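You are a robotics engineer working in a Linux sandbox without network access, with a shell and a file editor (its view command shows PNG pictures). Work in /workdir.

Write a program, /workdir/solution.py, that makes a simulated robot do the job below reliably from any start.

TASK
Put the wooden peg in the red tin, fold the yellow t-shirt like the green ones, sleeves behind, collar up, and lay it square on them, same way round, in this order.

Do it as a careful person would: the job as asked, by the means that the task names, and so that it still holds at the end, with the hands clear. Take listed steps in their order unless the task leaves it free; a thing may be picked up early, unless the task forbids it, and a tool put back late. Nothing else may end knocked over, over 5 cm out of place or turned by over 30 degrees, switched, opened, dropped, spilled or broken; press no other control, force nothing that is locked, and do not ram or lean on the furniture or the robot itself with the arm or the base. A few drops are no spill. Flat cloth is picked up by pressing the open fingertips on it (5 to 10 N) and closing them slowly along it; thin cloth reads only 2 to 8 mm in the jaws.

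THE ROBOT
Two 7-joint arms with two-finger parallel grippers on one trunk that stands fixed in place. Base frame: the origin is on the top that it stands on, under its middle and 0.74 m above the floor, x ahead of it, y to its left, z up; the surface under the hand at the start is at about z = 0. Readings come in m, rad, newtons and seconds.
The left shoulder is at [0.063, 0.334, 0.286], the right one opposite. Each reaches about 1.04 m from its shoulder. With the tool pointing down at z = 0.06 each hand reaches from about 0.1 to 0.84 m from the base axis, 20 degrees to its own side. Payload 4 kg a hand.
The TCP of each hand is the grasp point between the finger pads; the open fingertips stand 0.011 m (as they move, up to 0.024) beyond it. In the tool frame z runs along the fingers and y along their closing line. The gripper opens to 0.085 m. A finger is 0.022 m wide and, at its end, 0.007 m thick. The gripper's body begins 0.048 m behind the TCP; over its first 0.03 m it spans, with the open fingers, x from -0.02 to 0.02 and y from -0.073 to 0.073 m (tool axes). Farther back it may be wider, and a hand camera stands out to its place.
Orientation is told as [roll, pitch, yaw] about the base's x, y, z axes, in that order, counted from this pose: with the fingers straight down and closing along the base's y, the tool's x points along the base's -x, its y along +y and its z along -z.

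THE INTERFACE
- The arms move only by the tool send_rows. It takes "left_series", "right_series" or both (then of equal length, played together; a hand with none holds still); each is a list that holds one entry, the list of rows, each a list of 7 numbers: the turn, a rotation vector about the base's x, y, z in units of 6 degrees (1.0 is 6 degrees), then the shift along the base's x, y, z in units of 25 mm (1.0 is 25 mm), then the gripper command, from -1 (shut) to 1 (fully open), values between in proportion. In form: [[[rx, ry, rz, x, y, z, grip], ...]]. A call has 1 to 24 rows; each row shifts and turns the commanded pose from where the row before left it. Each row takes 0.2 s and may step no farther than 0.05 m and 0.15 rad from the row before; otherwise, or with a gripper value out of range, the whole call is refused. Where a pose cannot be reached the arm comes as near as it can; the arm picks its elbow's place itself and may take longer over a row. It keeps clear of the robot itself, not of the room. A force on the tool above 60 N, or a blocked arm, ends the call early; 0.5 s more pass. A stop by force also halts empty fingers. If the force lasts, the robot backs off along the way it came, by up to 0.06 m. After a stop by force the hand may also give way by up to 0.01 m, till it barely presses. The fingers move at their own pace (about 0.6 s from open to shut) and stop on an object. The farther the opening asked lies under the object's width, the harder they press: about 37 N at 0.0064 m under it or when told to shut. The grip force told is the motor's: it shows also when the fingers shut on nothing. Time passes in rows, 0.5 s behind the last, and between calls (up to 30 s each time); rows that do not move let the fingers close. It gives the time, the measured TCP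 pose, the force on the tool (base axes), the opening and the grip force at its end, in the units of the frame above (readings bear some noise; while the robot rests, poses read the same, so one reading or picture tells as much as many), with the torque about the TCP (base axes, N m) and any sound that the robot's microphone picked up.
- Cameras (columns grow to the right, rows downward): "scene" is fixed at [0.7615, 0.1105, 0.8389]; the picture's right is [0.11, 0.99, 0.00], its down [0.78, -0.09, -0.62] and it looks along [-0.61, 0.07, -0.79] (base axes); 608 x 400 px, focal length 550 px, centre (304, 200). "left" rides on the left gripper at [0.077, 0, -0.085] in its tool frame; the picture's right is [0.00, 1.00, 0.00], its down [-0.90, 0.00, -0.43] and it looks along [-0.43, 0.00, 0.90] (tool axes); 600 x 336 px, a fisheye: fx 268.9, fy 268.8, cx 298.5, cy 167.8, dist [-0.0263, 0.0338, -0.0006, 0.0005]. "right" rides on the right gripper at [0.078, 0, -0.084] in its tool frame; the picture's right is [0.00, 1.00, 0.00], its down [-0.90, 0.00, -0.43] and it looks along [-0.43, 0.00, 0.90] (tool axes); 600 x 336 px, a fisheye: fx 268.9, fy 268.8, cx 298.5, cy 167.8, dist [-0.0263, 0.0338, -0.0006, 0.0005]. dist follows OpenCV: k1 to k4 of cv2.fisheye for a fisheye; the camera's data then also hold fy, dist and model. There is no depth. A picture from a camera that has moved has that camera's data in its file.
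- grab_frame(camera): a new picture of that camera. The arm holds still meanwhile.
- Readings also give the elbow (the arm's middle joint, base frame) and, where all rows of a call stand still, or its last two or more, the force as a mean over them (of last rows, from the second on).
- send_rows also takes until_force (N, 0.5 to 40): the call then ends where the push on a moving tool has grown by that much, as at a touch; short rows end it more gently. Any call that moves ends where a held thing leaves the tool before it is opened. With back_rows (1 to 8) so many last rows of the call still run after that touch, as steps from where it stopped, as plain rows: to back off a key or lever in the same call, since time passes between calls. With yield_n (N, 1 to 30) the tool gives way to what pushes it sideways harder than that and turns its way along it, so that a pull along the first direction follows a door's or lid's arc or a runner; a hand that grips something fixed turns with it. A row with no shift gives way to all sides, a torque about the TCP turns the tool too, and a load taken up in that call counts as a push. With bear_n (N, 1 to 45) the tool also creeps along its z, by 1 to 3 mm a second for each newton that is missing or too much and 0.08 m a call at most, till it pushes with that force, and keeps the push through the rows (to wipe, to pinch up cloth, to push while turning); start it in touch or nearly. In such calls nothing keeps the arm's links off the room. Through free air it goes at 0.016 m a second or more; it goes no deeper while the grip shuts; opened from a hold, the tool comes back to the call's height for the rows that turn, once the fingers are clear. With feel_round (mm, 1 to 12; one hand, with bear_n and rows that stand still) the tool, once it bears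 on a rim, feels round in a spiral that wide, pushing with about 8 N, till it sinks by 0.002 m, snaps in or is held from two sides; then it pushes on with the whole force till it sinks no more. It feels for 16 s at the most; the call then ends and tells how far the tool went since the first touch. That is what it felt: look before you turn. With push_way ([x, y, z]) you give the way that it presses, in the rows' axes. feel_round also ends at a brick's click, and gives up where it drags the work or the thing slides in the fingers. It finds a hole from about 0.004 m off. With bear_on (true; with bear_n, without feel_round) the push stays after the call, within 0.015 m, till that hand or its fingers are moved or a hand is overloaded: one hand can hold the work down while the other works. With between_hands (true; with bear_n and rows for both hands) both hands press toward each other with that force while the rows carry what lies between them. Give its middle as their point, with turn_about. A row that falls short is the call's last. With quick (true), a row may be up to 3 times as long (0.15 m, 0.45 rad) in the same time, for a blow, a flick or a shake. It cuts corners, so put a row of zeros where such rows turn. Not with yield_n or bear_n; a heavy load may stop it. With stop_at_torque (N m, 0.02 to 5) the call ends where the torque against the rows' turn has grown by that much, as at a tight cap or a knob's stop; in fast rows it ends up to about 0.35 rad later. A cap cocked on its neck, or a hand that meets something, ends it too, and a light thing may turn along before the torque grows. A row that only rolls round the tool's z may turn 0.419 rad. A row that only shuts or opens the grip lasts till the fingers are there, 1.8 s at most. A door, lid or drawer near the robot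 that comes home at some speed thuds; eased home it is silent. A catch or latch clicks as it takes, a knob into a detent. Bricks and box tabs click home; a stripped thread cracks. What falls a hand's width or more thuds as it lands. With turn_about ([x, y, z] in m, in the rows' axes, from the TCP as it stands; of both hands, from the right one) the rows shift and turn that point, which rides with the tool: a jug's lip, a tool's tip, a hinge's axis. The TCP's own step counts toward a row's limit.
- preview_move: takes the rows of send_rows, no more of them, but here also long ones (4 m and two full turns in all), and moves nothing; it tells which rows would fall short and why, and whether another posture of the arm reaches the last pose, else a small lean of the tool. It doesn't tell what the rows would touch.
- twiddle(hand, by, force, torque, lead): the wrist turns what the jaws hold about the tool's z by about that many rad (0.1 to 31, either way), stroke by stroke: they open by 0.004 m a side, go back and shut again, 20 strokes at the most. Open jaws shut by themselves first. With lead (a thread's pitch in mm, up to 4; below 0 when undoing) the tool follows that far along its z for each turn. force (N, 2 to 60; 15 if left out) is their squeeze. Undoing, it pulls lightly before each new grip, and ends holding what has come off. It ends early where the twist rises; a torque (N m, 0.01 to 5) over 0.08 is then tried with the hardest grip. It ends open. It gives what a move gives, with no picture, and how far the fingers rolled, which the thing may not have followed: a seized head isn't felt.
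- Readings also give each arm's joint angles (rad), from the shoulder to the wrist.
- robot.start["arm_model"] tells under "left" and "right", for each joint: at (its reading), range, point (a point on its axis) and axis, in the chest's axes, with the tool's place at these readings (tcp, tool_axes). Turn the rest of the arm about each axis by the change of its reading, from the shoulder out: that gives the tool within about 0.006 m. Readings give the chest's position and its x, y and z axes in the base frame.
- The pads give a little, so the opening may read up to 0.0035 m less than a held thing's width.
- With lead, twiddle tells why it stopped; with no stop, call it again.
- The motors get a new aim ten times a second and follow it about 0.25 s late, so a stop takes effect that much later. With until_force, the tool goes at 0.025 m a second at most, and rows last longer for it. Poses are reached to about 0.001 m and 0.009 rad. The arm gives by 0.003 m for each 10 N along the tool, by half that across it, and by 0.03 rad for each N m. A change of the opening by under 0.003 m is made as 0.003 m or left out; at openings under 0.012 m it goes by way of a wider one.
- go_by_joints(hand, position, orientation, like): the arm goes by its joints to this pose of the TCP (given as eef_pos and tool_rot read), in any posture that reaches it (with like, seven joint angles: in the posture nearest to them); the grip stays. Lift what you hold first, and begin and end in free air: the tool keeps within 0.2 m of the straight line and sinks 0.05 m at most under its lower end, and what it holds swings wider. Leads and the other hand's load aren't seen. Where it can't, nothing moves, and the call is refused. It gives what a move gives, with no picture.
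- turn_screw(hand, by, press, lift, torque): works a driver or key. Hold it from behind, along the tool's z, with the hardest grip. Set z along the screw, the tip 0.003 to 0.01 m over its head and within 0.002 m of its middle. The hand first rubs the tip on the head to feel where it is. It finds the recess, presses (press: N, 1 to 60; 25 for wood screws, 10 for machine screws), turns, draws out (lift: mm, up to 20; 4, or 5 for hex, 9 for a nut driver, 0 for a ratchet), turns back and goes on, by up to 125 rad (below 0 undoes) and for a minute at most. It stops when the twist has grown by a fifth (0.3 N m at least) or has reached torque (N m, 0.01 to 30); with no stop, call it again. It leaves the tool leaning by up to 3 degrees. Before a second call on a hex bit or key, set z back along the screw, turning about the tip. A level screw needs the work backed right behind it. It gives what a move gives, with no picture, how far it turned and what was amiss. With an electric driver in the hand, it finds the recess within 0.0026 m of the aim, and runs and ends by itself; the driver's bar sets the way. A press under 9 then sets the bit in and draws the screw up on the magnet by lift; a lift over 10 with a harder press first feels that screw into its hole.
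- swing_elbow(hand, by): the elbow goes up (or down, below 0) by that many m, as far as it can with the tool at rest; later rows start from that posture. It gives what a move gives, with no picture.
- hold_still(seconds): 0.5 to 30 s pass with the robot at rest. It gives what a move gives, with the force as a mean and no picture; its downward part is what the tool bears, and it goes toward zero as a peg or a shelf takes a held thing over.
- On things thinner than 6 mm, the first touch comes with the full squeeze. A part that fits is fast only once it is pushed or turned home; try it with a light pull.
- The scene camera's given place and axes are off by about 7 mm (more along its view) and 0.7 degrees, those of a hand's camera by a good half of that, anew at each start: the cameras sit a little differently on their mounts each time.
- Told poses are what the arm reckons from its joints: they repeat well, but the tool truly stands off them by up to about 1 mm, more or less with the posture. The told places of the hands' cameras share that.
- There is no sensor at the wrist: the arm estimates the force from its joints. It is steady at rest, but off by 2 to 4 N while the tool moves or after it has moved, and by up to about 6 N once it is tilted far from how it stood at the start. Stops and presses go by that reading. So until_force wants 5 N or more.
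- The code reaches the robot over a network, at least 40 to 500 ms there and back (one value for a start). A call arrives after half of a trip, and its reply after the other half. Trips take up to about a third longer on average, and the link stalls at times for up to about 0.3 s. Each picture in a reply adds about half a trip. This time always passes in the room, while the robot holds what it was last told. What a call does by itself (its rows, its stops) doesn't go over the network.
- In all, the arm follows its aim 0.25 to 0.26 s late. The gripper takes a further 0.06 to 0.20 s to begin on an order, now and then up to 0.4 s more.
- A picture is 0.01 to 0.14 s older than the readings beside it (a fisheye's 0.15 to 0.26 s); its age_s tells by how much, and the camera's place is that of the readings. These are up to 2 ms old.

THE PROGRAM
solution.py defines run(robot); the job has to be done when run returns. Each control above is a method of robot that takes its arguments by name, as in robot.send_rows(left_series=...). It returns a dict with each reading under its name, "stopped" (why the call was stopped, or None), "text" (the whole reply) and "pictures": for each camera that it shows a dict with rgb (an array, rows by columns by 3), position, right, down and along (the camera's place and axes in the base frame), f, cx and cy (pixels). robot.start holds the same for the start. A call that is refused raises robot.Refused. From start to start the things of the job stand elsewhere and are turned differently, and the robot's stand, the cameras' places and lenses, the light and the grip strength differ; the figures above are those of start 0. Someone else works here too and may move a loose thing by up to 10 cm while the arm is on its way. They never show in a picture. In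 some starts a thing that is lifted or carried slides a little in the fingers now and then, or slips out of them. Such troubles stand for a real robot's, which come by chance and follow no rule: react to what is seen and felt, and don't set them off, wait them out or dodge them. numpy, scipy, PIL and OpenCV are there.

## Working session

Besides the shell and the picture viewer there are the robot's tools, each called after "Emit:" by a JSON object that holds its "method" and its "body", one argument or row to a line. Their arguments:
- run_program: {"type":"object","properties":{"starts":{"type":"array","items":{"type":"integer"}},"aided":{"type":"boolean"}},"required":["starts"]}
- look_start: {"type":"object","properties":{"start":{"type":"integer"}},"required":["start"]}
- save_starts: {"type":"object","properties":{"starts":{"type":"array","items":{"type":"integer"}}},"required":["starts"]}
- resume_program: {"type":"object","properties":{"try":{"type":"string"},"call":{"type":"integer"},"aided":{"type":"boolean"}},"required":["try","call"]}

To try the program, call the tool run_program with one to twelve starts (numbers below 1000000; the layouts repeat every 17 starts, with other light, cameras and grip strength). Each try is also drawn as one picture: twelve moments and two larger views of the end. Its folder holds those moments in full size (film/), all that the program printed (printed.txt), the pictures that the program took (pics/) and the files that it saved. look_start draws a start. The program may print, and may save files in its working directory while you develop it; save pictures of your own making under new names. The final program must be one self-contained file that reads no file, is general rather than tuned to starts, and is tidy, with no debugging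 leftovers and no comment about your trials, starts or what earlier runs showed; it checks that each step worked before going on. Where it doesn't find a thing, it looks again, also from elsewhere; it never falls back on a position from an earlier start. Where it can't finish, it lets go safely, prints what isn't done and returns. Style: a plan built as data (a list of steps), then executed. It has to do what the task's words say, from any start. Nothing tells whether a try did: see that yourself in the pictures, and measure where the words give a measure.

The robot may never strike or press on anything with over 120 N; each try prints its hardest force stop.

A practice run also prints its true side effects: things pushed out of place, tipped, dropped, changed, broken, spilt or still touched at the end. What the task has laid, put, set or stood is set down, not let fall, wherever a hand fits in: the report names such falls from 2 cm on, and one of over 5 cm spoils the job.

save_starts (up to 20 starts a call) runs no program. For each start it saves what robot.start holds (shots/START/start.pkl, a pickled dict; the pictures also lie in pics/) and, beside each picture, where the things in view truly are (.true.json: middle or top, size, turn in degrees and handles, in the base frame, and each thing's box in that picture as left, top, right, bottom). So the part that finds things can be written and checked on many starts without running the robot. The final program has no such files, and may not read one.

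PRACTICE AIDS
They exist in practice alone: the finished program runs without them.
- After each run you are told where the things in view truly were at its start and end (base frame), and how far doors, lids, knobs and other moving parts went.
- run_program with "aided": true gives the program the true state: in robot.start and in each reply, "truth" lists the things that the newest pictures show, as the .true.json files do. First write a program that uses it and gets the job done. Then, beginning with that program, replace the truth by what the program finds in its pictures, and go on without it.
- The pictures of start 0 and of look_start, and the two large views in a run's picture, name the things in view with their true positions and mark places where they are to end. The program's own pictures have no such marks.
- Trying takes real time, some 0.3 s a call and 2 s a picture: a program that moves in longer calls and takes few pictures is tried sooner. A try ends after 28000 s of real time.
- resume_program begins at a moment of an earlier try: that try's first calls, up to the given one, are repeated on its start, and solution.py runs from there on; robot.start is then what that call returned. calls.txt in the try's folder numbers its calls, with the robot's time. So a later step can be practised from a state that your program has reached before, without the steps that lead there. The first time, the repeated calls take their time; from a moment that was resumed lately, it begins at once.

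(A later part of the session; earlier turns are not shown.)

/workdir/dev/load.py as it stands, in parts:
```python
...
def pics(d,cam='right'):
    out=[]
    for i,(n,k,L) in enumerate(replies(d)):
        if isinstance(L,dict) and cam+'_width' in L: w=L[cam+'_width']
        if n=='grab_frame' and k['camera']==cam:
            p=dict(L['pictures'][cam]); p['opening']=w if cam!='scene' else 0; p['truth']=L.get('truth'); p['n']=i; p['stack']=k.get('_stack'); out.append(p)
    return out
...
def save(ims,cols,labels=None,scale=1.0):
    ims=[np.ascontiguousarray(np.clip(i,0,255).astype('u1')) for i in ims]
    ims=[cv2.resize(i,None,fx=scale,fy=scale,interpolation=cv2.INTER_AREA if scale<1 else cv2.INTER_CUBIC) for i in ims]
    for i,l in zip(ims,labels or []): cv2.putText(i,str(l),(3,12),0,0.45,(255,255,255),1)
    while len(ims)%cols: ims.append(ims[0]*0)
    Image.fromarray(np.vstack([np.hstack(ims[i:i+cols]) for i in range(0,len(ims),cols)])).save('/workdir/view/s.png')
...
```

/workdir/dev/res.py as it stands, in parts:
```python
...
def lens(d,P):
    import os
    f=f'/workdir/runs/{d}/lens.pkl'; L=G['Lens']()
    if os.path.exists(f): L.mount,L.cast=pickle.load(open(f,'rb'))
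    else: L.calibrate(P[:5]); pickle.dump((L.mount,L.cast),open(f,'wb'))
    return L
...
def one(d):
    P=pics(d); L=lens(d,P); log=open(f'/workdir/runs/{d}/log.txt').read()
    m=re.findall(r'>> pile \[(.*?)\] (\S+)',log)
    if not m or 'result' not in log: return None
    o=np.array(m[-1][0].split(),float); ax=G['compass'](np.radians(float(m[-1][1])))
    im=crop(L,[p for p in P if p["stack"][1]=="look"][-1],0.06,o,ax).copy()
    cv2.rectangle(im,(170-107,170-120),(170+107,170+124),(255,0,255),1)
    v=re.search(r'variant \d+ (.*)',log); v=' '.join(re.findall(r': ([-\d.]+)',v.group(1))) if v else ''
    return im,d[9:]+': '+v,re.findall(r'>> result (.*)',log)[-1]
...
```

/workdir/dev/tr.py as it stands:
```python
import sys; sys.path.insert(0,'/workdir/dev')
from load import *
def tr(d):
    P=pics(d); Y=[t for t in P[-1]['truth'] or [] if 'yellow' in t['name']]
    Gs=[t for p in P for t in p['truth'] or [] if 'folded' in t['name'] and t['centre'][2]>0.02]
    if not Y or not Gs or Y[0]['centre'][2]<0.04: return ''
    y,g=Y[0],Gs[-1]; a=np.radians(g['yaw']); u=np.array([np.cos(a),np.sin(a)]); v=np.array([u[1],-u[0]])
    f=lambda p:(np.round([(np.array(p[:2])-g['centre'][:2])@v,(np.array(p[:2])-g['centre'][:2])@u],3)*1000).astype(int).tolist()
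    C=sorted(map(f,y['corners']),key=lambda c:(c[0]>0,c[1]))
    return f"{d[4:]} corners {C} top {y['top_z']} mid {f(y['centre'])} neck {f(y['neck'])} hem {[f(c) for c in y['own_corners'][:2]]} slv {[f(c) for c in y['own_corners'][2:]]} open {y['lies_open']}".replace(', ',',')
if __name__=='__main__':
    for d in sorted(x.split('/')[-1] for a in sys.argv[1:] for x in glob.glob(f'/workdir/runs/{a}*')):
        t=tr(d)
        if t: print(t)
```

Emit:
{"method": "run_program", "body": {
  "starts": [76,77,78,79,80,81,82,83,84,88,89,91],
  "aided": true
}}

```text
start 76: the program ran to its end; ended at 346 s after 123 calls; force stops 0; side effects: none; picture: runs/010_start76/film.png
truly, at the start (base frame, m): wooden peg middle [0.173, 0.259, 0.008], turned 149.0 degrees; tin top [0.372, 0.391, 0.004], turned 63.0 degrees; yellow gardening t-shirt middle [0.195, -0.076, 0.011], its own corners (two of the hem, then the upper outer ends) [[0.449, -0.001, 0.004], [0.131, 0.142, 0.002], [0.107, 0.01, 0.001], [0.217, -0.244, 0.019]], the middle of its top edge [0.057, -0.18, 0.002], 62% lying open; red tin middle [0.372, 0.391, 0.02], turned 63.0 degrees; leaflet middle [0.609, 0.65, 0.133], turned 45.0 degrees; folded green t-shirt middle [0.549, 0.187, 0.031], turned 46.0 degrees; case roof middle [0.707, 0.438, 0.045], turned 45.0 degrees; folded green t-shirt middle [0.548, 0.182, 0.01], turned 44.0 degrees; pothos cutting middle [0.781, 0.308, 0.052], turned 45.0 degrees
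truly, at the end (base frame, m): wooden peg middle [0.371, 0.397, 0.012], turned 154.0 degrees; tin top [0.372, 0.391, 0.004], turned 63.0 degrees; yellow gardening t-shirt middle [0.55, 0.18, 0.054], its own corners (two of the hem, then the upper outer ends) [[0.394, 0.163, 0.015], [0.535, 0.311, 0.049], [0.498, 0.202, 0.059], [0.489, 0.214, 0.053]], the middle of its top edge [0.48, 0.272, 0.043], 28% lying open; folded green t-shirt middle [0.549, 0.187, 0.031], turned 46.0 degrees; folded green t-shirt middle [0.548, 0.182, 0.01], turned 44.0 degrees
Trying to fold it in half and lay it on the pile: an edge of the t-shirt lies 3.3 cm off the pile's.
  return _methods._mean(a, axis=axis, dtype=dtype,
  ret = ret.dtype.type(ret / rcount)
Trying to fold it in half and lay it on the pile: the t-shirt does not lie flat.
Trying to fold it in half and lay it on the pile: the t-shirt does not lie flat.
Not done: fold it in half and lay it on the pile.

start 77: the program ran to its end; ended at 310 s after 113 calls; force stops 0; side effects: none; picture: runs/010_start77/film.png
truly, at the start (base frame, m): wooden peg middle [0.234, 0.288, 0.008], turned 171.0 degrees; tin top [0.371, 0.335, 0.004], turned 47.0 degrees; yellow gardening t-shirt middle [0.191, -0.09, 0.011], its own corners (two of the hem, then the upper outer ends) [[0.455, -0.071, 0.004], [0.175, 0.137, 0.002], [0.124, 0.013, 0.001], [0.176, -0.258, 0.019]], the middle of its top edge [0.034, -0.161, 0.002], 62% lying open; red tin middle [0.371, 0.335, 0.02], turned 47.0 degrees; leaflet middle [0.609, 0.65, 0.133], turned 45.0 degrees; folded green t-shirt middle [0.553, 0.199, 0.031], turned 48.0 degrees; case roof middle [0.707, 0.439, 0.045], turned 45.0 degrees; folded green t-shirt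 middle [0.552, 0.194, 0.01], turned 45.0 degrees; pothos cutting middle [0.781, 0.308, 0.052], turned 45.0 degrees
truly, at the end (base frame, m): wooden peg middle [0.371, 0.338, 0.012], turned 136.0 degrees; tin top [0.371, 0.335, 0.004], turned 47.0 degrees; yellow gardening t-shirt middle [0.561, 0.193, 0.054], its own corners (two of the hem, then the upper outer ends) [[0.418, 0.186, 0.052], [0.53, 0.342, 0.049], [0.503, 0.218, 0.056], [0.529, 0.232, 0.046]], the middle of its top edge [0.48, 0.28, 0.047], 29% lying open; folded green t-shirt middle [0.553, 0.199, 0.031], turned 48.0 degrees; folded green t-shirt middle [0.552, 0.194, 0.01], turned 45.0 degrees; red tin middle [0.371, 0.335, 0.02], turned 47.0 degrees; pothos cutting middle [0.781, 0.308, 0.052], turned 45.0 degrees
Done: the peg is in the tin and the t-shirt lies folded on the pile.

start 78: the program ran to its end; ended at 523 s after 187 calls; force stops 0; side effects: none; picture: runs/010_start78/film.png
truly, at the start (base frame, m): wooden peg middle [0.262, 0.241, 0.008], turned -86.0 degrees; tin top [0.404, 0.341, 0.004], turned 39.0 degrees; yellow gardening t-shirt middle [0.192, -0.092, 0.011], its own corners (two of the hem, then the upper outer ends) [[0.446, -0.018, 0.004], [0.129, 0.127, 0.002], [0.105, -0.005, 0.001], [0.213, -0.259, 0.019]], the middle of its top edge [0.054, -0.194, 0.002], 62% lying open; red tin middle [0.404, 0.341, 0.02], turned 39.0 degrees; folded green t-shirt middle [0.573, 0.142, 0.031], turned 46.0 degrees; leaflet middle [0.644, 0.614, 0.133], turned 45.0 degrees; folded green t-shirt middle [0.572, 0.137, 0.01], turned 43.0 degrees; case roof middle [0.742, 0.403, 0.045], turned 45.0 degrees
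truly, at the end (base frame, m): wooden peg middle [0.405, 0.344, 0.012], turned -51.0 degrees; tin top [0.404, 0.34, 0.004], turned 39.0 degrees; yellow gardening t-shirt middle [0.594, 0.145, 0.052], its own corners (two of the hem, then the upper outer ends) [[0.471, 0.162, 0.052], [0.606, 0.255, 0.008], [0.538, 0.214, 0.05], [0.545, 0.178, 0.054]], the middle of its top edge [0.511, 0.228, 0.043], 30% lying open; folded green t-shirt middle [0.573, 0.142, 0.031], turned 46.0 degrees; folded green t-shirt middle [0.572, 0.137, 0.01], turned 43.0 degrees
Trying to fold it in half and lay it on the pile: an edge of the t-shirt lies 3.7 cm off the pile's.
Trying to fold it in half and lay it on the pile: the yellow t-shirt was not found.
Trying to fold it in half and lay it on the pile: the yellow t-shirt was not found.
Not done: fold it in half and lay it on the pile.

start 79: the program ran to its end; ended at 381 s after 144 calls; force stops 0; side effects: none; picture: runs/010_start79/film.png
truly, at the start (base frame, m): wooden peg middle [0.252, 0.222, 0.008], turned -113.0 degrees; tin top [0.381, 0.392, 0.004], turned 6.0 degrees; yellow gardening t-shirt middle [0.211, -0.104, 0.011], its own corners (two of the hem, then the upper outer ends) [[0.472, -0.063, 0.004], [0.176, 0.121, 0.002], [0.135, -0.006, 0.001], [0.21, -0.273, 0.019]], the middle of its top edge [0.06, -0.188, 0.002], 62% lying open; leaflet middle [0.609, 0.65, 0.133], turned 45.0 degrees; red tin middle [0.381, 0.392, 0.02], turned 6.0 degrees; case roof middle [0.707, 0.438, 0.045], turned 45.0 degrees; folded green t-shirt middle [0.534, 0.174, 0.031], turned 44.0 degrees; folded green t-shirt middle [0.535, 0.17, 0.01], turned 42.0 degrees
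truly, at the end (base frame, m): wooden peg middle [0.383, 0.396, 0.012], turned -84.0 degrees; tin top [0.381, 0.392, 0.004], turned 6.0 degrees; yellow gardening t-shirt middle [0.549, 0.181, 0.052], its own corners (two of the hem, then the upper outer ends) [[0.408, 0.187, 0.046], [0.572, 0.317, 0.025], [0.547, 0.304, 0.043], [0.512, 0.218, 0.049]], the middle of its top edge [0.463, 0.257, 0.043], 32% lying open; folded green t-shirt middle [0.535, 0.174, 0.031], turned 44.0 degrees; folded green t-shirt middle [0.535, 0.17, 0.01], turned 42.0 degrees
Trying to fold it in half and lay it on the pile: an edge of the t-shirt lies 4.1 cm off the pile's.
  return _methods._mean(a, axis=axis, dtype=dtype,
  ret = ret.dtype.type(ret / rcount)
Trying to fold it in half and lay it on the pile: the t-shirt does not lie flat.
Trying to fold it in half and lay it on the pile: the t-shirt does not lie flat.
Not done: fold it in half and lay it on the pile.

start 80: the program ran to its end; ended at 261 s after 100 calls; force stops 0; side effects: none; picture: runs/010_start80/film.png
truly, at the start (base frame, m): wooden peg middle [0.248, 0.255, 0.008], turned -51.0 degrees; tin top [0.405, 0.381, 0.004], turned 39.0 degrees; yellow gardening t-shirt middle [0.19, -0.06, 0.011], its own corners (two of the hem, then the upper outer ends) [[0.443, 0.017, 0.004], [0.124, 0.158, 0.002], [0.102, 0.026, 0.001], [0.213, -0.227, 0.019]], the middle of its top edge [0.053, -0.164, 0.002], 62% lying open; red tin middle [0.405, 0.381, 0.02], turned 39.0 degrees; folded green t-shirt middle [0.534, 0.173, 0.031], turned 45.0 degrees; folded green t-shirt middle [0.534, 0.169, 0.01], turned 43.0 degrees; leaflet middle [0.609, 0.65, 0.133], turned 45.0 degrees
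truly, at the end (base frame, m): wooden peg middle [0.408, 0.384, 0.012], turned -52.0 degrees; tin top [0.402, 0.379, 0.004], turned 39.0 degrees; yellow gardening t-shirt middle [0.304, -0.14, 0.008], its own corners (two of the hem, then the upper outer ends) [[0.511, 0.016, 0.002], [0.474, 0.058, 0.002], [0.248, -0.257, 0.005], [0.165, -0.175, 0.001]], the middle of its top edge [0.143, -0.287, 0.002], 50% lying open
  return _methods._mean(a, axis=axis, dtype=dtype,
  ret = ret.dtype.type(ret / rcount)
Trying to fold its other side behind: the t-shirt does not lie flat.
Trying to fold its other side behind: the t-shirt does not lie flat.
Trying to fold its other side behind: the t-shirt does not lie flat.
Trying to fold its other side behind: the t-shirt does not lie flat.
Not done: fold its other side behind; fold it in half and lay it on the pile.

start 81: the program ran to its end; ended at 262 s after 108 calls; force stops 0; side effects: none; picture: runs/010_start81/film.png
truly, at the start (base frame, m): wooden peg middle [0.166, 0.266, 0.008], turned 91.0 degrees; tin top [0.34, 0.381, 0.004], turned 38.0 degrees; yellow gardening t-shirt middle [0.198, -0.066, 0.011], its own corners (two of the hem, then the upper outer ends) [[0.457, -0.012, 0.004], [0.152, 0.157, 0.002], [0.118, 0.027, 0.001], [0.206, -0.235, 0.019]], the middle of its top edge [0.052, -0.158, 0.002], 62% lying open; leaflet middle [0.609, 0.65, 0.133], turned 45.0 degrees; folded green t-shirt middle [0.519, 0.151, 0.031], turned 46.0 degrees; red tin middle [0.34, 0.381, 0.02], turned 38.0 degrees; folded green t-shirt middle [0.519, 0.146, 0.01], turned 43.0 degrees; case roof middle [0.707, 0.439, 0.045], turned 45.0 degrees
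truly, at the end (base frame, m): wooden peg middle [0.341, 0.385, 0.012], turned 128.0 degrees; tin top [0.338, 0.38, 0.004], turned 38.0 degrees; yellow gardening t-shirt middle [0.523, 0.147, 0.054], its own corners (two of the hem, then the upper outer ends) [[0.406, 0.175, 0.046], [0.509, 0.295, 0.043], [0.469, 0.18, 0.064], [0.468, 0.191, 0.05]], the middle of its top edge [0.446, 0.237, 0.043], 30% lying open; folded green t-shirt middle [0.519, 0.151, 0.031], turned 46.0 degrees; folded green t-shirt middle [0.519, 0.146, 0.01], turned 43.0 degrees
Done: the peg is in the tin and the t-shirt lies folded on the pile.

start 82: the program ran to its end; ended at 275 s after 112 calls; force stops 0; side effects: none; picture: runs/010_start82/film.png
truly, at the start (base frame, m): wooden peg middle [0.26, 0.233, 0.008], turned 117.0 degrees; tin top [0.351, 0.301, 0.004], turned 14.0 degrees; yellow gardening t-shirt middle [0.216, -0.11, 0.011], its own corners (two of the hem, then the upper outer ends) [[0.476, -0.059, 0.004], [0.173, 0.114, 0.002], [0.137, -0.015, 0.001], [0.221, -0.279, 0.019]], the middle of its top edge [0.069, -0.199, 0.002], 62% lying open; red tin middle [0.351, 0.301, 0.02], turned 14.0 degrees; folded green t-shirt middle [0.529, 0.109, 0.031], turned 46.0 degrees; folded green t-shirt middle [0.529, 0.104, 0.01], turned 44.0 degrees; leaflet middle [0.609, 0.579, 0.133], turned 45.0 degrees; case roof middle [0.707, 0.368, 0.045], turned 45.0 degrees; pothos cutting middle [0.781, 0.237, 0.052], turned 45.0 degrees
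truly, at the end (base frame, m): wooden peg middle [0.348, 0.301, 0.012], turned 104.0 degrees; tin top [0.351, 0.301, 0.004], turned 14.0 degrees; yellow gardening t-shirt middle [0.535, 0.096, 0.057], its own corners (two of the hem, then the upper outer ends) [[0.412, 0.112, 0.062], [0.514, 0.223, 0.044], [0.479, 0.118, 0.057], [0.502, 0.129, 0.046]], the middle of its top edge [0.45, 0.177, 0.043], 28% lying open; folded green t-shirt middle [0.529, 0.109, 0.031], turned 46.0 degrees; folded green t-shirt middle [0.529, 0.104, 0.01], turned 44.0 degrees; red tin middle [0.351, 0.301, 0.02], turned 14.0 degrees
Done: the peg is in the tin and the t-shirt lies folded on the pile.

start 83: the program ran to its end; ended at 349 s after 134 calls; force stops 0; side effects: none; picture: runs/010_start83/film.png
truly, at the start (base frame, m): wooden peg middle [0.163, 0.245, 0.008], turned -58.0 degrees; tin top [0.411, 0.342, 0.004], turned 47.0 degrees; yellow gardening t-shirt middle [0.217, -0.1, 0.011], its own corners (two of the hem, then the upper outer ends) [[0.479, -0.133, 0.004], [0.246, 0.126, 0.002], [0.171, 0.015, 0.001], [0.17, -0.262, 0.019]], the middle of its top edge [0.049, -0.139, 0.002], 62% lying open; red tin middle [0.411, 0.342, 0.02], turned 47.0 degrees; folded green t-shirt middle [0.564, 0.137, 0.031], turned 50.0 degrees; folded green t-shirt middle [0.559, 0.133, 0.01], turned 47.0 degrees; leaflet middle [0.644, 0.615, 0.133], turned 45.0 degrees; case roof middle [0.742, 0.403, 0.045], turned 45.0 degrees
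truly, at the end (base frame, m): wooden peg middle [0.41, 0.349, 0.012], turned -43.0 degrees; tin top [0.411, 0.342, 0.004], turned 47.0 degrees; yellow gardening t-shirt middle [0.571, 0.127, 0.054], its own corners (two of the hem, then the upper outer ends) [[0.433, 0.142, 0.046], [0.534, 0.255, 0.055], [0.517, 0.148, 0.056], [0.535, 0.173, 0.049]], the middle of its top edge [0.484, 0.208, 0.045], 28% lying open; folded green t-shirt middle [0.564, 0.137, 0.031], turned 50.0 degrees
Trying to fold its other side behind: the t-shirt no longer lies where it was seen.
Trying to fold it in half and lay it on the pile: an edge of the t-shirt lies 2.7 cm off the pile's.
  return _methods._mean(a, axis=axis, dtype=dtype,
  ret = ret.dtype.type(ret / rcount)
Trying to fold it in half and lay it on the pile: the t-shirt does not lie flat.
Trying to fold it in half and lay it on the pile: the t-shirt does not lie flat.
Not done: fold it in half and lay it on the pile.

start 84: the program ran to its end; ended at 298 s after 122 calls; force stops 0; side effects: none; picture: runs/010_start84/film.png
truly, at the start (base frame, m): wooden peg middle [0.278, 0.133, 0.008], turned 107.0 degrees; tin top [0.286, 0.332, 0.004], turned 43.0 degrees; yellow gardening t-shirt middle [0.243, -0.131, 0.011], its own corners (two of the hem, then the upper outer ends) [[0.503, -0.087, 0.004], [0.205, 0.093, 0.002], [0.166, -0.035, 0.001], [0.244, -0.3, 0.019]], the middle of its top edge [0.093, -0.217, 0.002], 62% lying open; folded green t-shirt middle [0.545, 0.113, 0.031], turned 48.0 degrees; folded green t-shirt middle [0.543, 0.108, 0.01], turned 45.0 degrees; red tin middle [0.286, 0.332, 0.02], turned 43.0 degrees; case roof middle [0.707, 0.368, 0.045], turned 45.0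 degrees; pothos cutting middle [0.781, 0.237, 0.052], turned 45.0 degrees; leaflet middle [0.609, 0.579, 0.133], turned 45.0 degrees
truly, at the end (base frame, m): wooden peg middle [0.287, 0.332, 0.012], turned 135.0 degrees; tin top [0.286, 0.332, 0.004], turned 43.0 degrees; yellow gardening t-shirt middle [0.564, 0.118, 0.054], its own corners (two of the hem, then the upper outer ends) [[0.443, 0.135, 0.049], [0.576, 0.217, 0.049], [0.524, 0.225, 0.043], [0.54, 0.148, 0.047]], the middle of its top edge [0.475, 0.197, 0.043], 30% lying open
Trying to fold it in half and lay it on the pile: an edge of the t-shirt lies 2.9 cm off the pile's.
  return _methods._mean(a, axis=axis, dtype=dtype,
  ret = ret.dtype.type(ret / rcount)
Trying to fold it in half and lay it on the pile: the t-shirt does not lie flat.
Trying to fold it in half and lay it on the pile: the t-shirt does not lie flat.
Not done: fold it in half and lay it on the pile.

start 88: the program ran to its end; ended at 355 s after 132 calls; force stops 0; side effects: none; picture: runs/010_start88/film.png
truly, at the start (base frame, m): wooden peg middle [0.239, 0.291, 0.008], turned -147.0 degrees; tin top [0.329, 0.404, 0.004], turned 41.0 degrees; yellow gardening t-shirt middle [0.221, -0.095, 0.011], its own corners (two of the hem, then the upper outer ends) [[0.483, -0.058, 0.004], [0.19, 0.131, 0.002], [0.147, 0.004, 0.001], [0.218, -0.264, 0.019]], the middle of its top edge [0.07, -0.177, 0.002], 62% lying open; folded green t-shirt middle [0.496, 0.148, 0.031], turned 47.0 degrees; folded green t-shirt middle [0.495, 0.143, 0.01], turned 44.0 degrees; red tin middle [0.329, 0.404, 0.02], turned 41.0 degrees; leaflet middle [0.609, 0.65, 0.133], turned 45.0 degrees; case roof middle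 [0.707, 0.439, 0.045], turned 45.0 degrees
truly, at the end (base frame, m): wooden peg middle [0.329, 0.404, 0.012], turned -48.0 degrees; tin top [0.324, 0.399, 0.004], turned 41.0 degrees; yellow gardening t-shirt middle [0.497, 0.147, 0.055], its own corners (two of the hem, then the upper outer ends) [[0.393, 0.183, 0.051], [0.491, 0.274, 0.054], [0.444, 0.222, 0.048], [0.459, 0.204, 0.047]], the middle of its top edge [0.404, 0.224, 0.041], 30% lying open; folded green t-shirt middle [0.496, 0.148, 0.031], turned 47.0 degrees
Trying to fold it in half and lay it on the pile: an edge of the t-shirt lies 2.8 cm off the pile's.
  return _methods._mean(a, axis=axis, dtype=dtype,
  ret = ret.dtype.type(ret / rcount)
Trying to fold it in half and lay it on the pile: the t-shirt does not lie flat.
Trying to fold it in half and lay it on the pile: the t-shirt does not lie flat.
Not done: fold it in half and lay it on the pile.

start 89: the program ran to its end; ended at 275 s after 113 calls; force stops 0; side effects: none; picture: runs/010_start89/film.png
truly, at the start (base frame, m): wooden peg middle [0.222, 0.266, 0.008], turned 131.0 degrees; tin top [0.354, 0.384, 0.004], turned 64.0 degrees; yellow gardening t-shirt middle [0.188, -0.077, 0.011], its own corners (two of the hem, then the upper outer ends) [[0.448, -0.026, 0.004], [0.145, 0.147, 0.002], [0.109, 0.018, 0.001], [0.194, -0.245, 0.019]], the middle of its top edge [0.041, -0.166, 0.002], 62% lying open; leaflet middle [0.609, 0.65, 0.133], turned 45.0 degrees; folded green t-shirt middle [0.524, 0.17, 0.031], turned 45.0 degrees; red tin middle [0.354, 0.384, 0.02], turned 64.0 degrees; folded green t-shirt middle [0.524, 0.166, 0.01], turned 42.0 degrees; case roof middle [0.707, 0.438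, 0.045], turned 45.0 degrees
truly, at the end (base frame, m): wooden peg middle [0.353, 0.389, 0.012], turned 155.0 degrees; tin top [0.354, 0.384, 0.004], turned 64.0 degrees; yellow gardening t-shirt middle [0.53, 0.164, 0.055], its own corners (two of the hem, then the upper outer ends) [[0.396, 0.191, 0.049], [0.505, 0.307, 0.046], [0.482, 0.209, 0.049], [0.506, 0.199, 0.048]], the middle of its top edge [0.448, 0.25, 0.044], 28% lying open; folded green t-shirt middle [0.524, 0.17, 0.031], turned 45.0 degrees; folded green t-shirt middle [0.524, 0.166, 0.01], turned 42.0 degrees; red tin middle [0.354, 0.384, 0.02], turned 64.0 degrees
Done: the peg is in the tin and the t-shirt lies folded on the pile.

start 91: the program ran to its end; ended at 286 s after 106 calls; force stops 0; side effects: none; picture: runs/010_start91/film.png
truly, at the start (base frame, m): wooden peg middle [0.161, 0.187, 0.008], turned -120.0 degrees; tin top [0.005, 0.218, 0.004], turned 87.0 degrees; yellow gardening t-shirt middle [0.311, -0.14, 0.011], its own corners (two of the hem, then the upper outer ends) [[0.476, 0.067, 0.004], [0.133, 0.002, 0.002], [0.19, -0.12, 0.001], [0.426, -0.264, 0.019]], the middle of its top edge [0.258, -0.304, 0.002], 62% lying open; folded green t-shirt middle [0.351, 0.319, 0.031], turned 89.0 degrees; folded green t-shirt middle [0.353, 0.317, 0.01], turned 87.0 degrees; pothos cutting middle [0.435, 0.57, 0.052], turned 90.0 degrees; case roof middle [0.29, 0.61, 0.045], turned 90.0 degrees; mint cutting middle [0.435, 0.68, 0.056], turned 90.0 degrees
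truly, at the end (base frame, m): wooden peg middle [0.003, 0.227, 0.012], turned -3.0 degrees; tin top [0.005, 0.219, 0.004], turned 87.0 degrees; yellow gardening t-shirt middle [0.362, 0.316, 0.056], its own corners (two of the hem, then the upper outer ends) [[0.246, 0.238, 0.046], [0.252, 0.401, 0.052], [0.317, 0.275, 0.064], [0.32, 0.293, 0.046]], the middle of its top edge [0.246, 0.327, 0.043], 28% lying open; folded green t-shirt middle [0.351, 0.319, 0.031], turned 89.0 degrees; folded green t-shirt middle [0.353, 0.317, 0.01], turned 87.0 degrees
Done: the peg is in the tin and the t-shirt lies folded on the pile.
```

```bash
cd /workdir && sed -i 's/\[p for p in P if p\["stack"\]\[1\]=="look"\]\[-1\]/[p for p in P if p["stack"][1]=="look" and p["n"]<=int(re.findall(r"(\\d+) grab.*\\n   >> result",log)[0])][-1]/' dev/res.py && python3 dev/res.py 010 | cut -c1-120; python3 dev/tr.py 010 | cut -c1-200 ; for s in 76 77 78 79 80 81 82 83 84 88 89 91; do echo $s $(grep -h '>> layout' runs/010_start$s/log.txt | sed -n '2p' | sed 's/.*layout//;s/\[0.*\] \[\[/[[/') $(grep -h '>> strip' runs/010_start$s/log.txt | head -1 | sed 's/ *>> //') $(grep 'jaws<pinch<lay_on' runs/010_start$s/log.txt | tail -1 | grep -o 'w=[0-9.]*'); done
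```

```text
76:  [-0.118  0.123 -0.134  0.112] [[121,109],[129,111],[117,109],[103,101],[93,93]]
77:  [-0.121  0.128 -0.124  0.124] [[118,123],[119,121],[110,112],[104,103],[97,95]]
78:  [-0.112  0.133 -0.102  0.137] [[96,116],[101,133],[99,126],[95,115],[87,104]]
79:  [-0.119  0.123 -0.118  0.142] [[110,125],[115,140],[108,128],[100,123],[94,104]]
81:  [-0.119  0.123 -0.125  0.119] [[120,113],[122,116],[113,108],[104,102],[95,96]]
82:  [-0.114  0.128 -0.124  0.105] [[122,99],[121,104],[116,100],[106,97],[100,92]]
83:  [-0.119  0.127 -0.129  0.111] [[119,110],[123,110],[115,105],[104,100],[98,97]]
84:  [-0.116  0.129 -0.104  0.13 ] [[100,113],[102,128],[97,125],[92,118],[90,101]]
88:  [-0.122  0.127 -0.127  0.129] [[126,128],[121,123],[112,112],[102,98],[97,86]]
89:  [-0.118  0.127 -0.122  0.12 ] [[115,119],[119,117],[111,110],[101,104],[95,94]]
91:  [-0.112  0.127 -0.12   0.11 ] [[111,109],[118,107],[109,103],[99,98],[93,96]]
start76 corners [[-102,-118],[-98,112],[114,-88],[115,94]] top 0.079 mid [6,-4] neck [-109,13] hem [[-95,-125],[-96,79]] slv [[-47,-25],[-62,-22]] open 0.28
start77 corners [[-86,-119],[-91,121],[125,-91],[117,97]] top 0.082 mid [10,1] neck [-108,11] hem [[-92,-100],[-113,91]] slv [[-50,-19],[-40,8]] open 0.29
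start78 corners [[-84,-105],[-72,151],[120,-87],[111,108]] top 0.079 mid [13,17] neck [-104,19] hem [[-87,-56],[-55,104]] slv [[-75,27],[-45,6]] open 0.3
start79 corners [[-83,-120],[-70,159],[115,-92],[111,98]] top 0.08 mid [5,15] neck [-110,6] hem [[-98,-82],[-77,126]] slv [[-85,99],[-48,14]] open 0.32
start81 corners [[-91,-129],[-97,116],[118,-99],[115,96]] top 0.078 mid [6,0] neck [-112,11] hem [[-98,-61],[-107,97]] slv [[-56,-14],[-64,-7]] open 0.3
start82 corners [[-85,-121],[-98,94],[119,-98],[119,90]] top 0.08 mid [13,-5] neck [-104,-6] hem [[-86,-79],[-90,72]] slv [[-42,-28],[-33,-4]] open 0.28
start83 corners [[-80,-127],[-92,112],[126,-93],[119,98]] top 0.082 mid [12,-3] neck [-107,3] hem [[-104,-80],[-99,71]] slv [[-43,-22],[-45,9]] open 0.28
start84 corners [[-96,-98],[-61,152],[120,-87],[124,90]] top 0.075 mid [11,16] neck [-108,16] hem [[-91,-52],[-47,98]] slv [[-91,69],[-27,23]] open 0.3
start88 corners [[-96,-128],[-91,138],[118,-98],[113,81]] top 0.078 mid [1,0] neck [-119,-7] hem [[-99,-45],[-90,89]] slv [[-88,19],[-65,16]] open 0.3
start89 corners [[-81,-120],[-97,114],[121,-93],[113,98]] top 0.078 mid [8,0] neck [-110,3] hem [[-105,-76],[-110,83]] slv [[-57,-2],[-33,8]] open 0.28
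start91 corners [[-92,-115],[-99,107],[126,-85],[114,97]] top 0.08 mid [11,-3] neck [-105,6] hem [[-104,-83],[-100,80]] slv [[-33,-45],[-31,-27]] open 0.28
76 0.485 [[102,218],[90,245],[82,193],[82,194],[72,191]] strip [ 0.4897 0.183 -0.2422 0.0054] [[99,93],[91,91],[89,90],[94,93],[96,97]] w=0.0068 w=0.0048
77 0.481 [[98,201],[92,243],[91,182],[93,184],[90,181]] strip [ 0.4909 0.1917 -0.2446 0.0121] [[93,98],[94,96],[97,95],[97,98],[96,101]] w=0.0064 w=0.0064
78 0.486 [[98,203],[93,239],[91,179],[91,183],[89,181]] strip [ 0.4924 0.1871 -0.2413 0.0064] [[97,94],[93,93],[92,95],[94,94],[95,100]] w=0.0032 w=0.0064
79 0.482 [[100,168],[95,234],[97,171],[100,173],[97,173]] strip [ 0.4931 0.1943 -0.2443 0.0057] [[95,102],[96,97],[97,95],[98,98],[98,101]] w=0.0036 w=0.0081
80 0.479 [[93,199],[83,236],[79,188],[75,188],[70,187]]
81 0.484 [[95,174],[93,239],[96,172],[95,174],[97,173]] strip [ 0.492 0.1957 -0.2443 0.0067] [[94,97],[95,95],[99,96],[100,102],[101,100]] w=0.0072 w=0.0044
82 0.481 [[100,185],[94,240],[90,182],[90,183],[87,181]] strip [ 0.4894 0.1957 -0.244 -0.0022] [[97,97],[94,95],[98,98],[100,99],[97,100]] w=0.006 w=0.006
83 0.48 [[99,195],[89,231],[85,192],[81,195],[74,190]] strip [ 0.487 0.1883 -0.2424 0.0088] [[93,96],[92,92],[96,93],[98,96],[97,97]] w=0.0063 w=0.0063
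84 0.479 [[103,186],[95,234],[89,186],[86,189],[81,185]] strip [ 0.4952 0.1894 -0.2448 0.0078] [[97,96],[93,95],[95,94],[95,94],[93,100]] w=0.004 w=0.0052
88 0.479 [[90,208],[84,232],[79,188],[76,190],[71,188]] strip [ 0.4909 0.1699 -0.2428 -0.0097] [[64,82],[76,84],[86,84],[86,87],[95,91]] w=0.004 w=0.005
89 0.488 [[100,187],[94,234],[95,173],[99,176],[99,174]] strip [ 0.4977 0.193 -0.247 0.003 ] [[97,95],[94,94],[95,97],[99,99],[101,100]] w=0.0055 w=0.0067
91 0.48 [[98,211],[92,250],[88,180],[89,181],[88,177]] strip [ 0.4909 0.1887 -0.2397 0. ] [[95,94],[93,94],[93,94],[97,95],[98,97]] w=0.0059 w=0.0049
```

View /workdir/view/s.png

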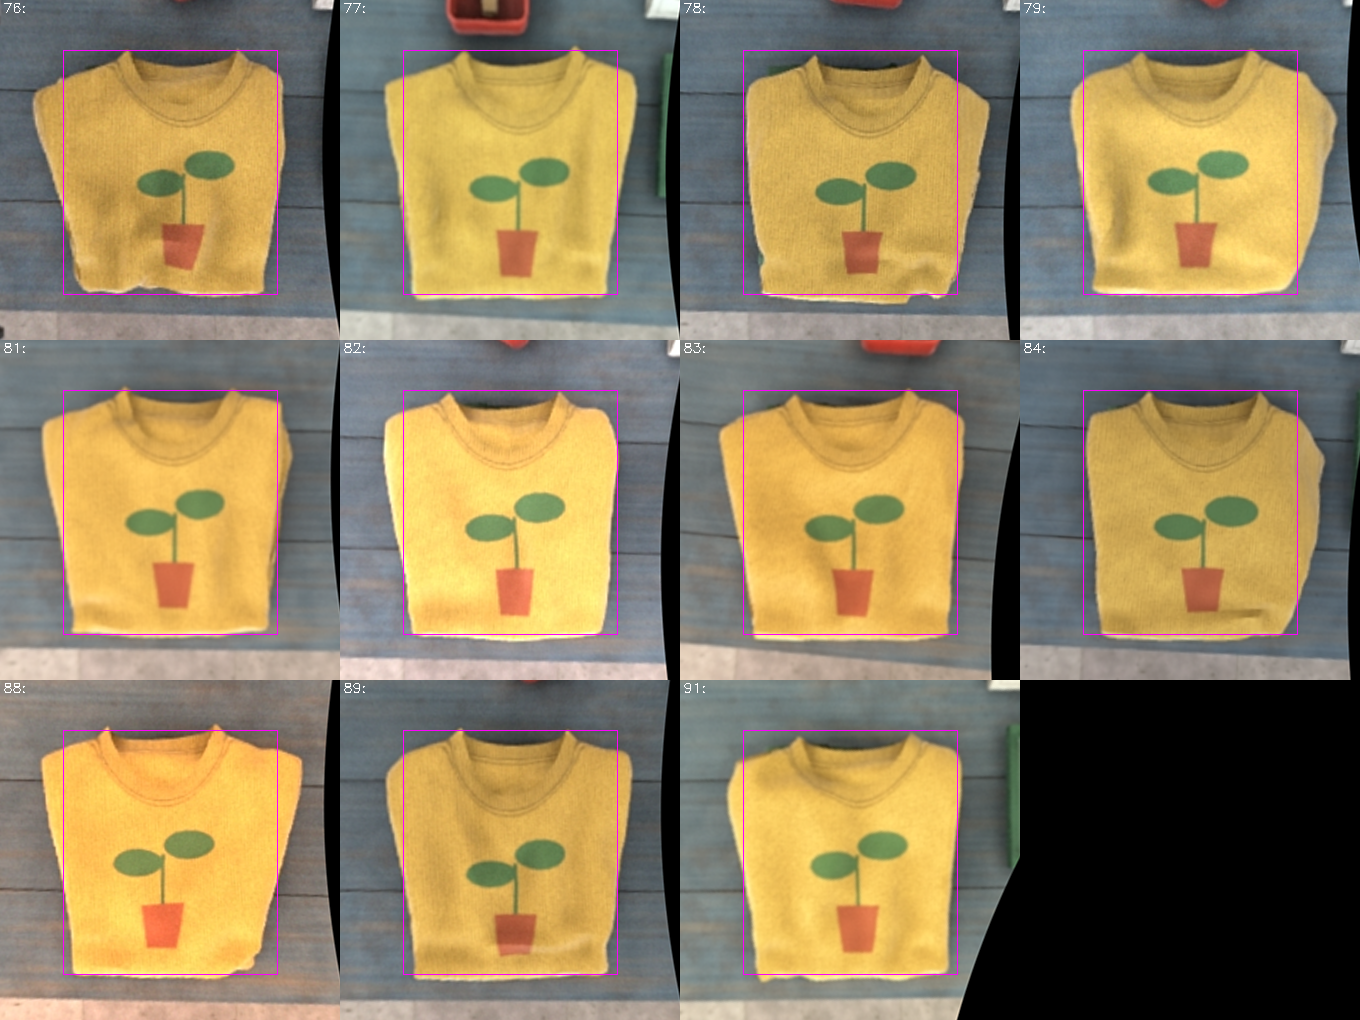

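```bash
cd /workdir && ls runs/010_start79/film runs/010_start88/film | tr '\n' ' '; cat > /tmp/t2.py <<'E'
import sys; sys.path.insert(0,'/workdir/dev')
from load import *
from res import lens,G,crop
ims=[];lab=[]
for s in (60,63,67,70,74,75):
    P=pics(f'009_start{s}','scene'); ims.append(P[-1]['rgb'][100:400,204:604]); lab.append(s)
for s in (79,88,91):
    P=[p for p in pics(f'010_start{s}') if p['stack'][1]=='lay_on_pile']; ims.append(cv2.resize(P[-1]['rgb'][:,76:524],(400,300))); lab.append(s)
d='010_start80'; P=pics(d); L=lens(d,P)
Q=[p for p in P if p['stack'][1]=='look']
for p in (Q[-9],Q[-1]): ims.append(cv2.resize(p['rgb'][:,76:524],(400,300))); lab.append(80)
save(ims,4,lab,0.85)
E
python3 /tmp/t2.py; grep -v grab_frame runs/010_start80/log.txt | grep -B14 -m1 TROUBLE | sed 's/j=[^|]*//g' | cut -c1-200
```

```text
runs/010_start79/film: 00_0s.png 01_32s.png 02_57s.png 03_82s.png 04_99s.png 05_124s.png 06_150s.png 07_183s.png 08_219s.png 09_276s.png 10_330s.png 11_381s.png  runs/010_start88/film: 00_0s.png 01_31s.png 02_55s.png 03_80s.png 04_100s.png 05_122s.png 06_149s.png 07_178s.png 08_209s.png 09_272s.png 10_320s.png 11_355s.png    >> still_there 0.00019999999999999998 False
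80 pinch<fold_wide_side<perform t=218.3 real=989  | l [0.42, 0.078, 0.036] w=0.0404 g=0.0 Fz=0.0 | r [0.128, -0.199, 0.033] w=0.0396 g=0.1 Fz=0.1 
81 jaws<pinch<fold_wide_side t=220.7 real=1053  | l [0.42, 0.078, 0.025] w=0.0404 g=0.1 Fz=5.3 | r [0.128, -0.199, 0.027] w=0.04 g=0.6 Fz=6.8 
82 jaws<pinch<fold_wide_side t=227.8 real=1252  | l [0.421, 0.077, 0.026] w=0.0032 g=41.1 Fz=6.8 | r [0.128, -0.2, 0.028] w=0.0036 g=13.3 Fz=9.1 
83 pinch<fold_wide_side<perform t=229.0 real=1288  | l [0.419, 0.078, 0.044] w=0.0032 g=41.9 Fz=-0.8 | r [0.129, -0.198, 0.044] w=0.0036 g=12.9 Fz=-3.6 
84 carry<fold_wide_side<perform t=233.8 real=1408  | l [0.423, 0.08, 0.04] w=0.0032 g=41.4 Fz=-1.8 | r [0.126, -0.2, 0.037] w=0.0036 g=12.9 Fz=1.3 
85 jaws<let_go<fold_wide_side t=235.0 real=1433  | l [0.423, 0.079, 0.04] w=0.0304 g=0.0 Fz=-0.9 | r [0.126, -0.201, 0.037] w=0.0296 g=0.1 Fz=0.3 
86 back_off<let_go<fold_wide_side t=237.1 real=1452  | l [0.422, 0.079, 0.21] w=0.0304 g=0.1 Fz=-1.3 | r [0.136, -0.193, 0.205] w=0.0296 g=0.0 Fz=-2.8 
87 travel<park<let_go t=238.4 real=1454  | l [0.422, 0.079, 0.325] w=0.0304 g=0.0 Fz=-1.3 
88 GBJ swing<travel<park t=243.2 real=1462  l [0.41, 0.63, 0.64] like [-0.7, 0.1, 0.0, 0.8, 0.0, 1.9, 0.0] got [-0.6, 0.1, 0.1, 0.8, -0.0, 1.6, 0.0] w 0.0304
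89 jaws<let_go<fold_wide_side t=244.6 real=1465  | r [0.136, -0.193, 0.205] w=0.0853 g=0.1 Fz=-2.8 
90 travel<look<locate t=245.9 real=1468  | r [0.136, -0.193, 0.323] w=0.0853 g=0.1 Fz=-2.5 
91 GBJ swing<travel<look t=253.2 real=1480  r [0.368, -0.191, 0.452] like [0.3, 0.1, 0.0, 1.3, 0.0, 1.7, 2.1] got [0.2, 0.1, -0.0, 1.3, -0.2, 1.8, 2.0] w 0.0853
   >> layout 0.4 [0.1319 0.0413 0.1634 0.0871] [[100,81],[109,67],[129,55],[131,43],[160,0]]
   >> TROUBLE fold its other side behind the t-shirt does not lie flat
```

View /workdir/view/s.png

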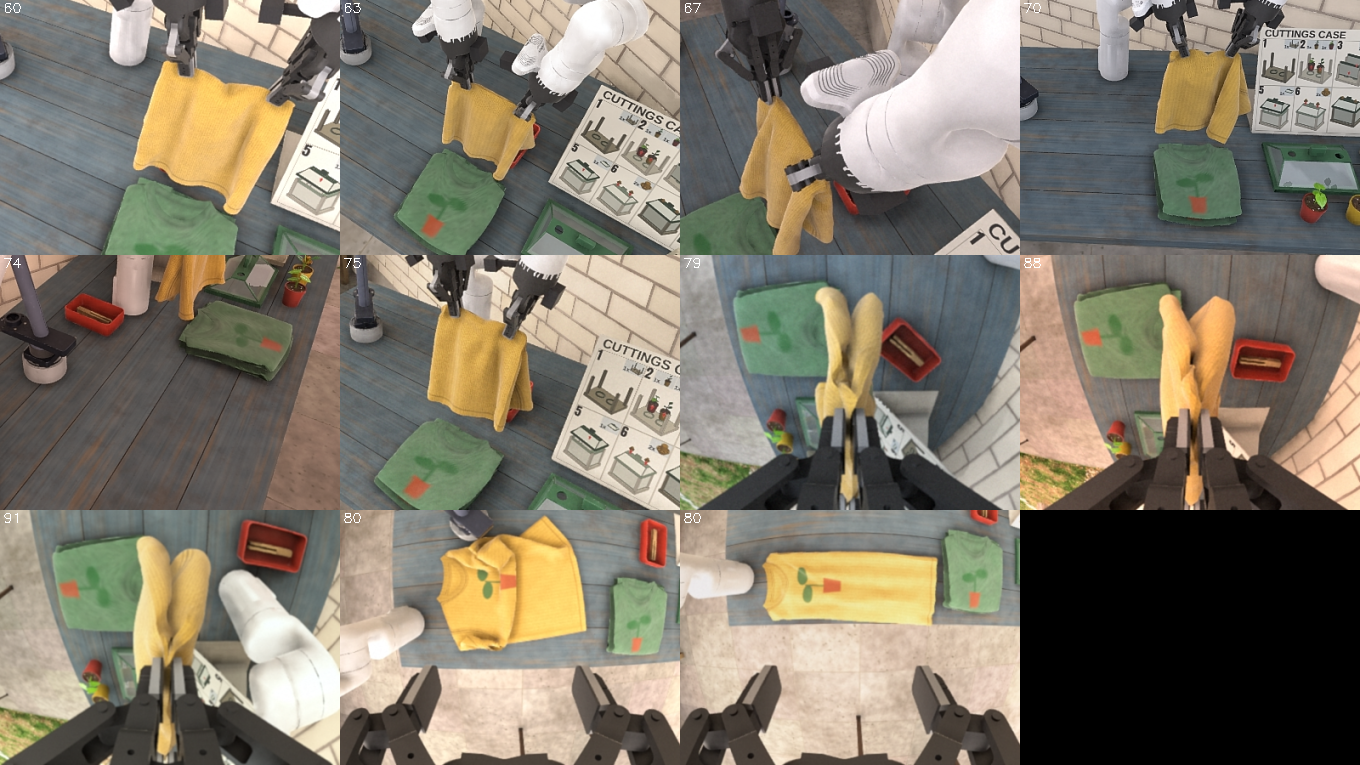

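```bash
cd /workdir && cat > /tmp/t3.py <<'E'
import sys; sys.path.insert(0,'/workdir/dev')
from load import *
for d in sorted(x.split('/')[-1] for x in glob.glob('/workdir/runs/010*')):
    P=pics(d); H=[i for i,p in enumerate(P) if p['stack'][1]=='lay_on_pile']
    if not H: continue
    g=[t for p in P for t in p['truth'] or [] if 'folded' in t['name'] and t['centre'][2]>0.02][-1]
    a=np.radians(g['yaw']); u=np.array([np.cos(a),np.sin(a)]); v=np.array([u[1],-u[0]])
    f=lambda p:(np.round([(np.array(p[:2])-g['centre'][:2])@v,(np.array(p[:2])-g['centre'][:2])@u,p[2]],3)*1000).astype(int).tolist()
    Y=lambda p:[t for t in p['truth'] or [] if 'yellow' in t['name']]
    y0=Y(P[H[0]-1])[0]; y=Y(P[H[0]])[0]; y2=Y(P[H[0]+1])[0]
    D=lambda y,i:int(1000*np.linalg.norm(np.subtract(y['own_corners'][i],y['own_corners'][i+1])))
    print(d[9:],'hemgap',D(y0,0),D(y,0),D(y2,0),'slvgap',D(y0,2),D(y,2),D(y2,2),'hang',str([f(c) for c in y['own_corners']]+[f(y['neck'])]).replace(' ',''))
E
python3 /tmp/t3.py; grep -n "^[0-9]* " runs/010_start77/calls.txt | sed -n '92,104p' | cut -c1-150; sed -n '92,104p' runs/010_start77/calls.txt | cut -c1-100;  grep -v grab_frame runs/010_start77/log.txt | sed 's/j=[^|]*//g' | cut -c1-170 | tail -22
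```

```text
76 hemgap 65 190 207 slvgap 80 24 16 hang [[-132,-117,82],[-125,74,81],[-129,-26,151],[-117,-20,131],[-161,14,91]]
77 hemgap 74 155 192 slvgap 73 33 31 hang [[-122,-81,83],[-121,74,76],[-133,-20,154],[-118,10,155],[-154,11,93]]
78 hemgap 69 191 169 slvgap 109 38 36 hang [[-125,-52,80],[-78,133,93],[-125,29,120],[-117,12,153],[-140,17,94]]
79 hemgap 67 175 210 slvgap 92 82 93 hang [[-127,-74,84],[-101,100,85],[-132,90,121],[-137,15,156],[-149,14,94]]
81 hemgap 70 147 158 slvgap 90 30 17 hang [[-123,-55,87],[-133,92,83],[-138,-14,155],[-116,-5,136],[-161,18,90]]
82 hemgap 67 129 151 slvgap 48 31 27 hang [[-124,-71,80],[-129,59,83],[-139,-29,166],[-117,-11,153],[-154,-7,95]]
83 hemgap 62 141 151 slvgap 85 47 31 hang [[-129,-74,87],[-120,67,78],[-135,-31,159],[-115,12,153],[-150,5,93]]
84 hemgap 58 148 156 slvgap 92 65 78 hang [[-124,-55,86],[-78,86,79],[-138,58,108],[-134,18,160],[-158,7,94]]
88 hemgap 58 122 133 slvgap 117 16 23 hang [[-112,-44,92],[-118,78,93],[-127,14,125],[-113,16,135],[-149,1,89]]
89 hemgap 72 139 159 slvgap 90 34 26 hang [[-129,-65,83],[-128,74,78],[-129,-11,148],[-108,15,159],[-163,6,95]]
91 hemgap 69 152 163 slvgap 26 43 25 hang [[-133,-83,92],[-122,69,83],[-139,-44,172],[-110,-27,146],[-158,6,94]]
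92:92 246.3 s grab_frame
93:93 250.4 s go_by_joints
94:94 253.0 s go_by_joints
95:95 258.1 s go_by_joints
96:96 260.8 s go_by_joints
97:97 262.3 s send_rows
98:98 262.7 s grab_frame
99:99 264.8 s send_rows
100:100 267.2 s send_rows
101:101 270.4 s send_rows
102:102 271.8 s send_rows
103:103 274.4 s send_rows
104:104 281.4 s send_rows
92 246.3 s grab_frame
93 250.4 s go_by_joints
94 253.0 s go_by_joints
95 258.1 s go_by_joints
96 260.8 s go_by_joints
97 262.3 s send_rows
98 262.7 s grab_frame
99 264.8 s send_rows
100 267.2 s send_rows
101 270.4 s send_rows
102 271.8 s send_rows
103 274.4 s send_rows
104 281.4 s send_rows
   >> strip [ 0.4909  0.1917 -0.2446  0.0121] [[93,98],[94,96],[97,95],[97,98],[96,101]]
93 GBJ swing<travel<pinch t=250.4 real=1283  r [0.46, -0.245, 0.324] like [0.1, 0.3, 0.0, 1.4, 0.0, 1.4, -0.9] got [0.1, 0.3, -0.0, 1.4, -0.2, 1.5, -0.9] w 0.0848
94 GBJ swing<travel<pinch t=253.0 real=1287  r [0.461, -0.245, 0.151] like [0.1, 0.5, 0.0, 1.8, 0.0, 0.9, -0.9] got [0.0, 0.5, -0.1, 1.8, -0.2, 1.0, -0.8] w 0.0848
95 GBJ swing<travel<pinch t=258.1 real=1296  l [0.265, -0.044, 0.323] like [1.1, 0.2, 0.0, 1.7, 0.0, 1.3, -0.3] got [0.9, 0.2, -0.2, 1.7, 0.1, 1.1, -0.4] w 0.0304
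96 GBJ swing<travel<pinch t=260.8 real=1300  l [0.265, -0.045, 0.151] like [1.1, 0.4, 0.0, 2.0, 0.0, 0.8, -0.3] got [1.0, 0.4, -0.1, 2.0, 0.2, 0.6, -0.5] w 0.0304
97 pinch<lay_on_pile<perform t=262.3 real=1302  | l [0.266, -0.044, 0.151] w=0.0403 g=0.0 Fz=-2.2 | r [0.402, -0.185, 0.151] w=0.0403 g=0.1 Fz=-0.3 
   >> still_there 0.0 False
99 pinch<lay_on_pile<perform t=264.8 real=1314  | l [0.282, -0.063, 0.035] w=0.0403 g=0.1 Fz=-2.1 | r [0.385, -0.167, 0.035] w=0.0403 g=0.0 Fz=-0.4 
100 jaws<pinch<lay_on_pile t=267.2 real=1368  | l [0.283, -0.063, 0.028] w=0.0403 g=1.6 Fz=7.4 | r [0.385, -0.168, 0.027] w=0.0403 g=0.6 Fz=7.1 
101 jaws<pinch<lay_on_pile t=270.4 real=1464  | l [0.284, -0.065, 0.03] w=0.0064 g=23.8 Fz=7.6 | r [0.386, -0.167, 0.03] w=0.0064 g=24.2 Fz=7.1 
102 pinch<lay_on_pile<perform t=271.8 real=1512  | l [0.282, -0.06, 0.043] w=0.0061 g=22.5 Fz=-3.4 | r [0.384, -0.168, 0.046] w=0.0064 g=23.8 Fz=-1.4 
103 carry<lay_on_pile<perform t=274.4 real=1641  | l [0.284, -0.064, 0.173] w=0.0051 g=40.1 Fz=-4.1 | r [0.384, -0.168, 0.173] w=0.0064 g=23.4 Fz=-0.7 
104 carry<lay_on_pile<perform t=281.4 real=1933  | l [0.506, 0.342, 0.343] w=0.0048 g=40.9 Fz=-1.8 | r [0.409, 0.234, 0.344] w=0.0045 g=41.2 Fz=-0.4 
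106 carry<lay_on_pile<perform t=285.7 real=2053  | l [0.602, 0.254, 0.173] w=0.0048 g=41.4 Fz=-2.7 | r [0.503, 0.149, 0.173] w=0.0045 g=41.2 Fz=0.5 
107 carry<lay_on_pile<perform t=288.1 real=2107  | l [0.684, 0.18, 0.083] w=0.0048 g=40.9 Fz=0.7 | r [0.586, 0.072, 0.083] w=0.0045 g=40.5 Fz=2.2 
108 jaws<let_go<lay_on_pile t=289.6 real=2121  | l [0.683, 0.181, 0.082] w=0.0301 g=0.1 Fz=-1.3 | r [0.586, 0.072, 0.083] w=0.0304 g=0.0 Fz=1.0 
109 back_off<let_go<lay_on_pile t=292.2 real=2134  | l [0.687, 0.185, 0.252] w=0.0301 g=0.1 Fz=-2.9 | r [0.501, -0.024, 0.252] w=0.0304 g=0.0 Fz=0.4 
110 GBJ swing<travel<park t=299.4 real=2141  l [0.411, 0.629, 0.64] like [-0.7, 0.1, 0.0, 0.8, 0.0, 1.9, 0.0] got [-0.6, 0.1, 0.1, 0.8, -0.0, 1.6, 0.0] w 0.0301
111 jaws<let_go<lay_on_pile t=301.1 real=2144  | r [0.501, -0.024, 0.252] w=0.0851 g=0.0 Fz=0.0 
112 GBJ swing<travel<look t=309.1 real=2152  r [0.513, 0.157, 0.352] like [0.8, 0.8, 0.0, 0.6, 0.0, 1.8, 0.0] got [0.9, 0.8, 0.1, 0.6, -0.1, 1.6, 0.1] w 0.0851
   >> result [-0.121  0.128 -0.124  0.124] [[118,123],[119,121],[110,112],[104,103],[97,95]]
   >> collar 0.023037695575676156 ((np.float64(-0.11868788899060315), np.float64(0.009796405668598034)), np.float64(0.9993819506066315))
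```

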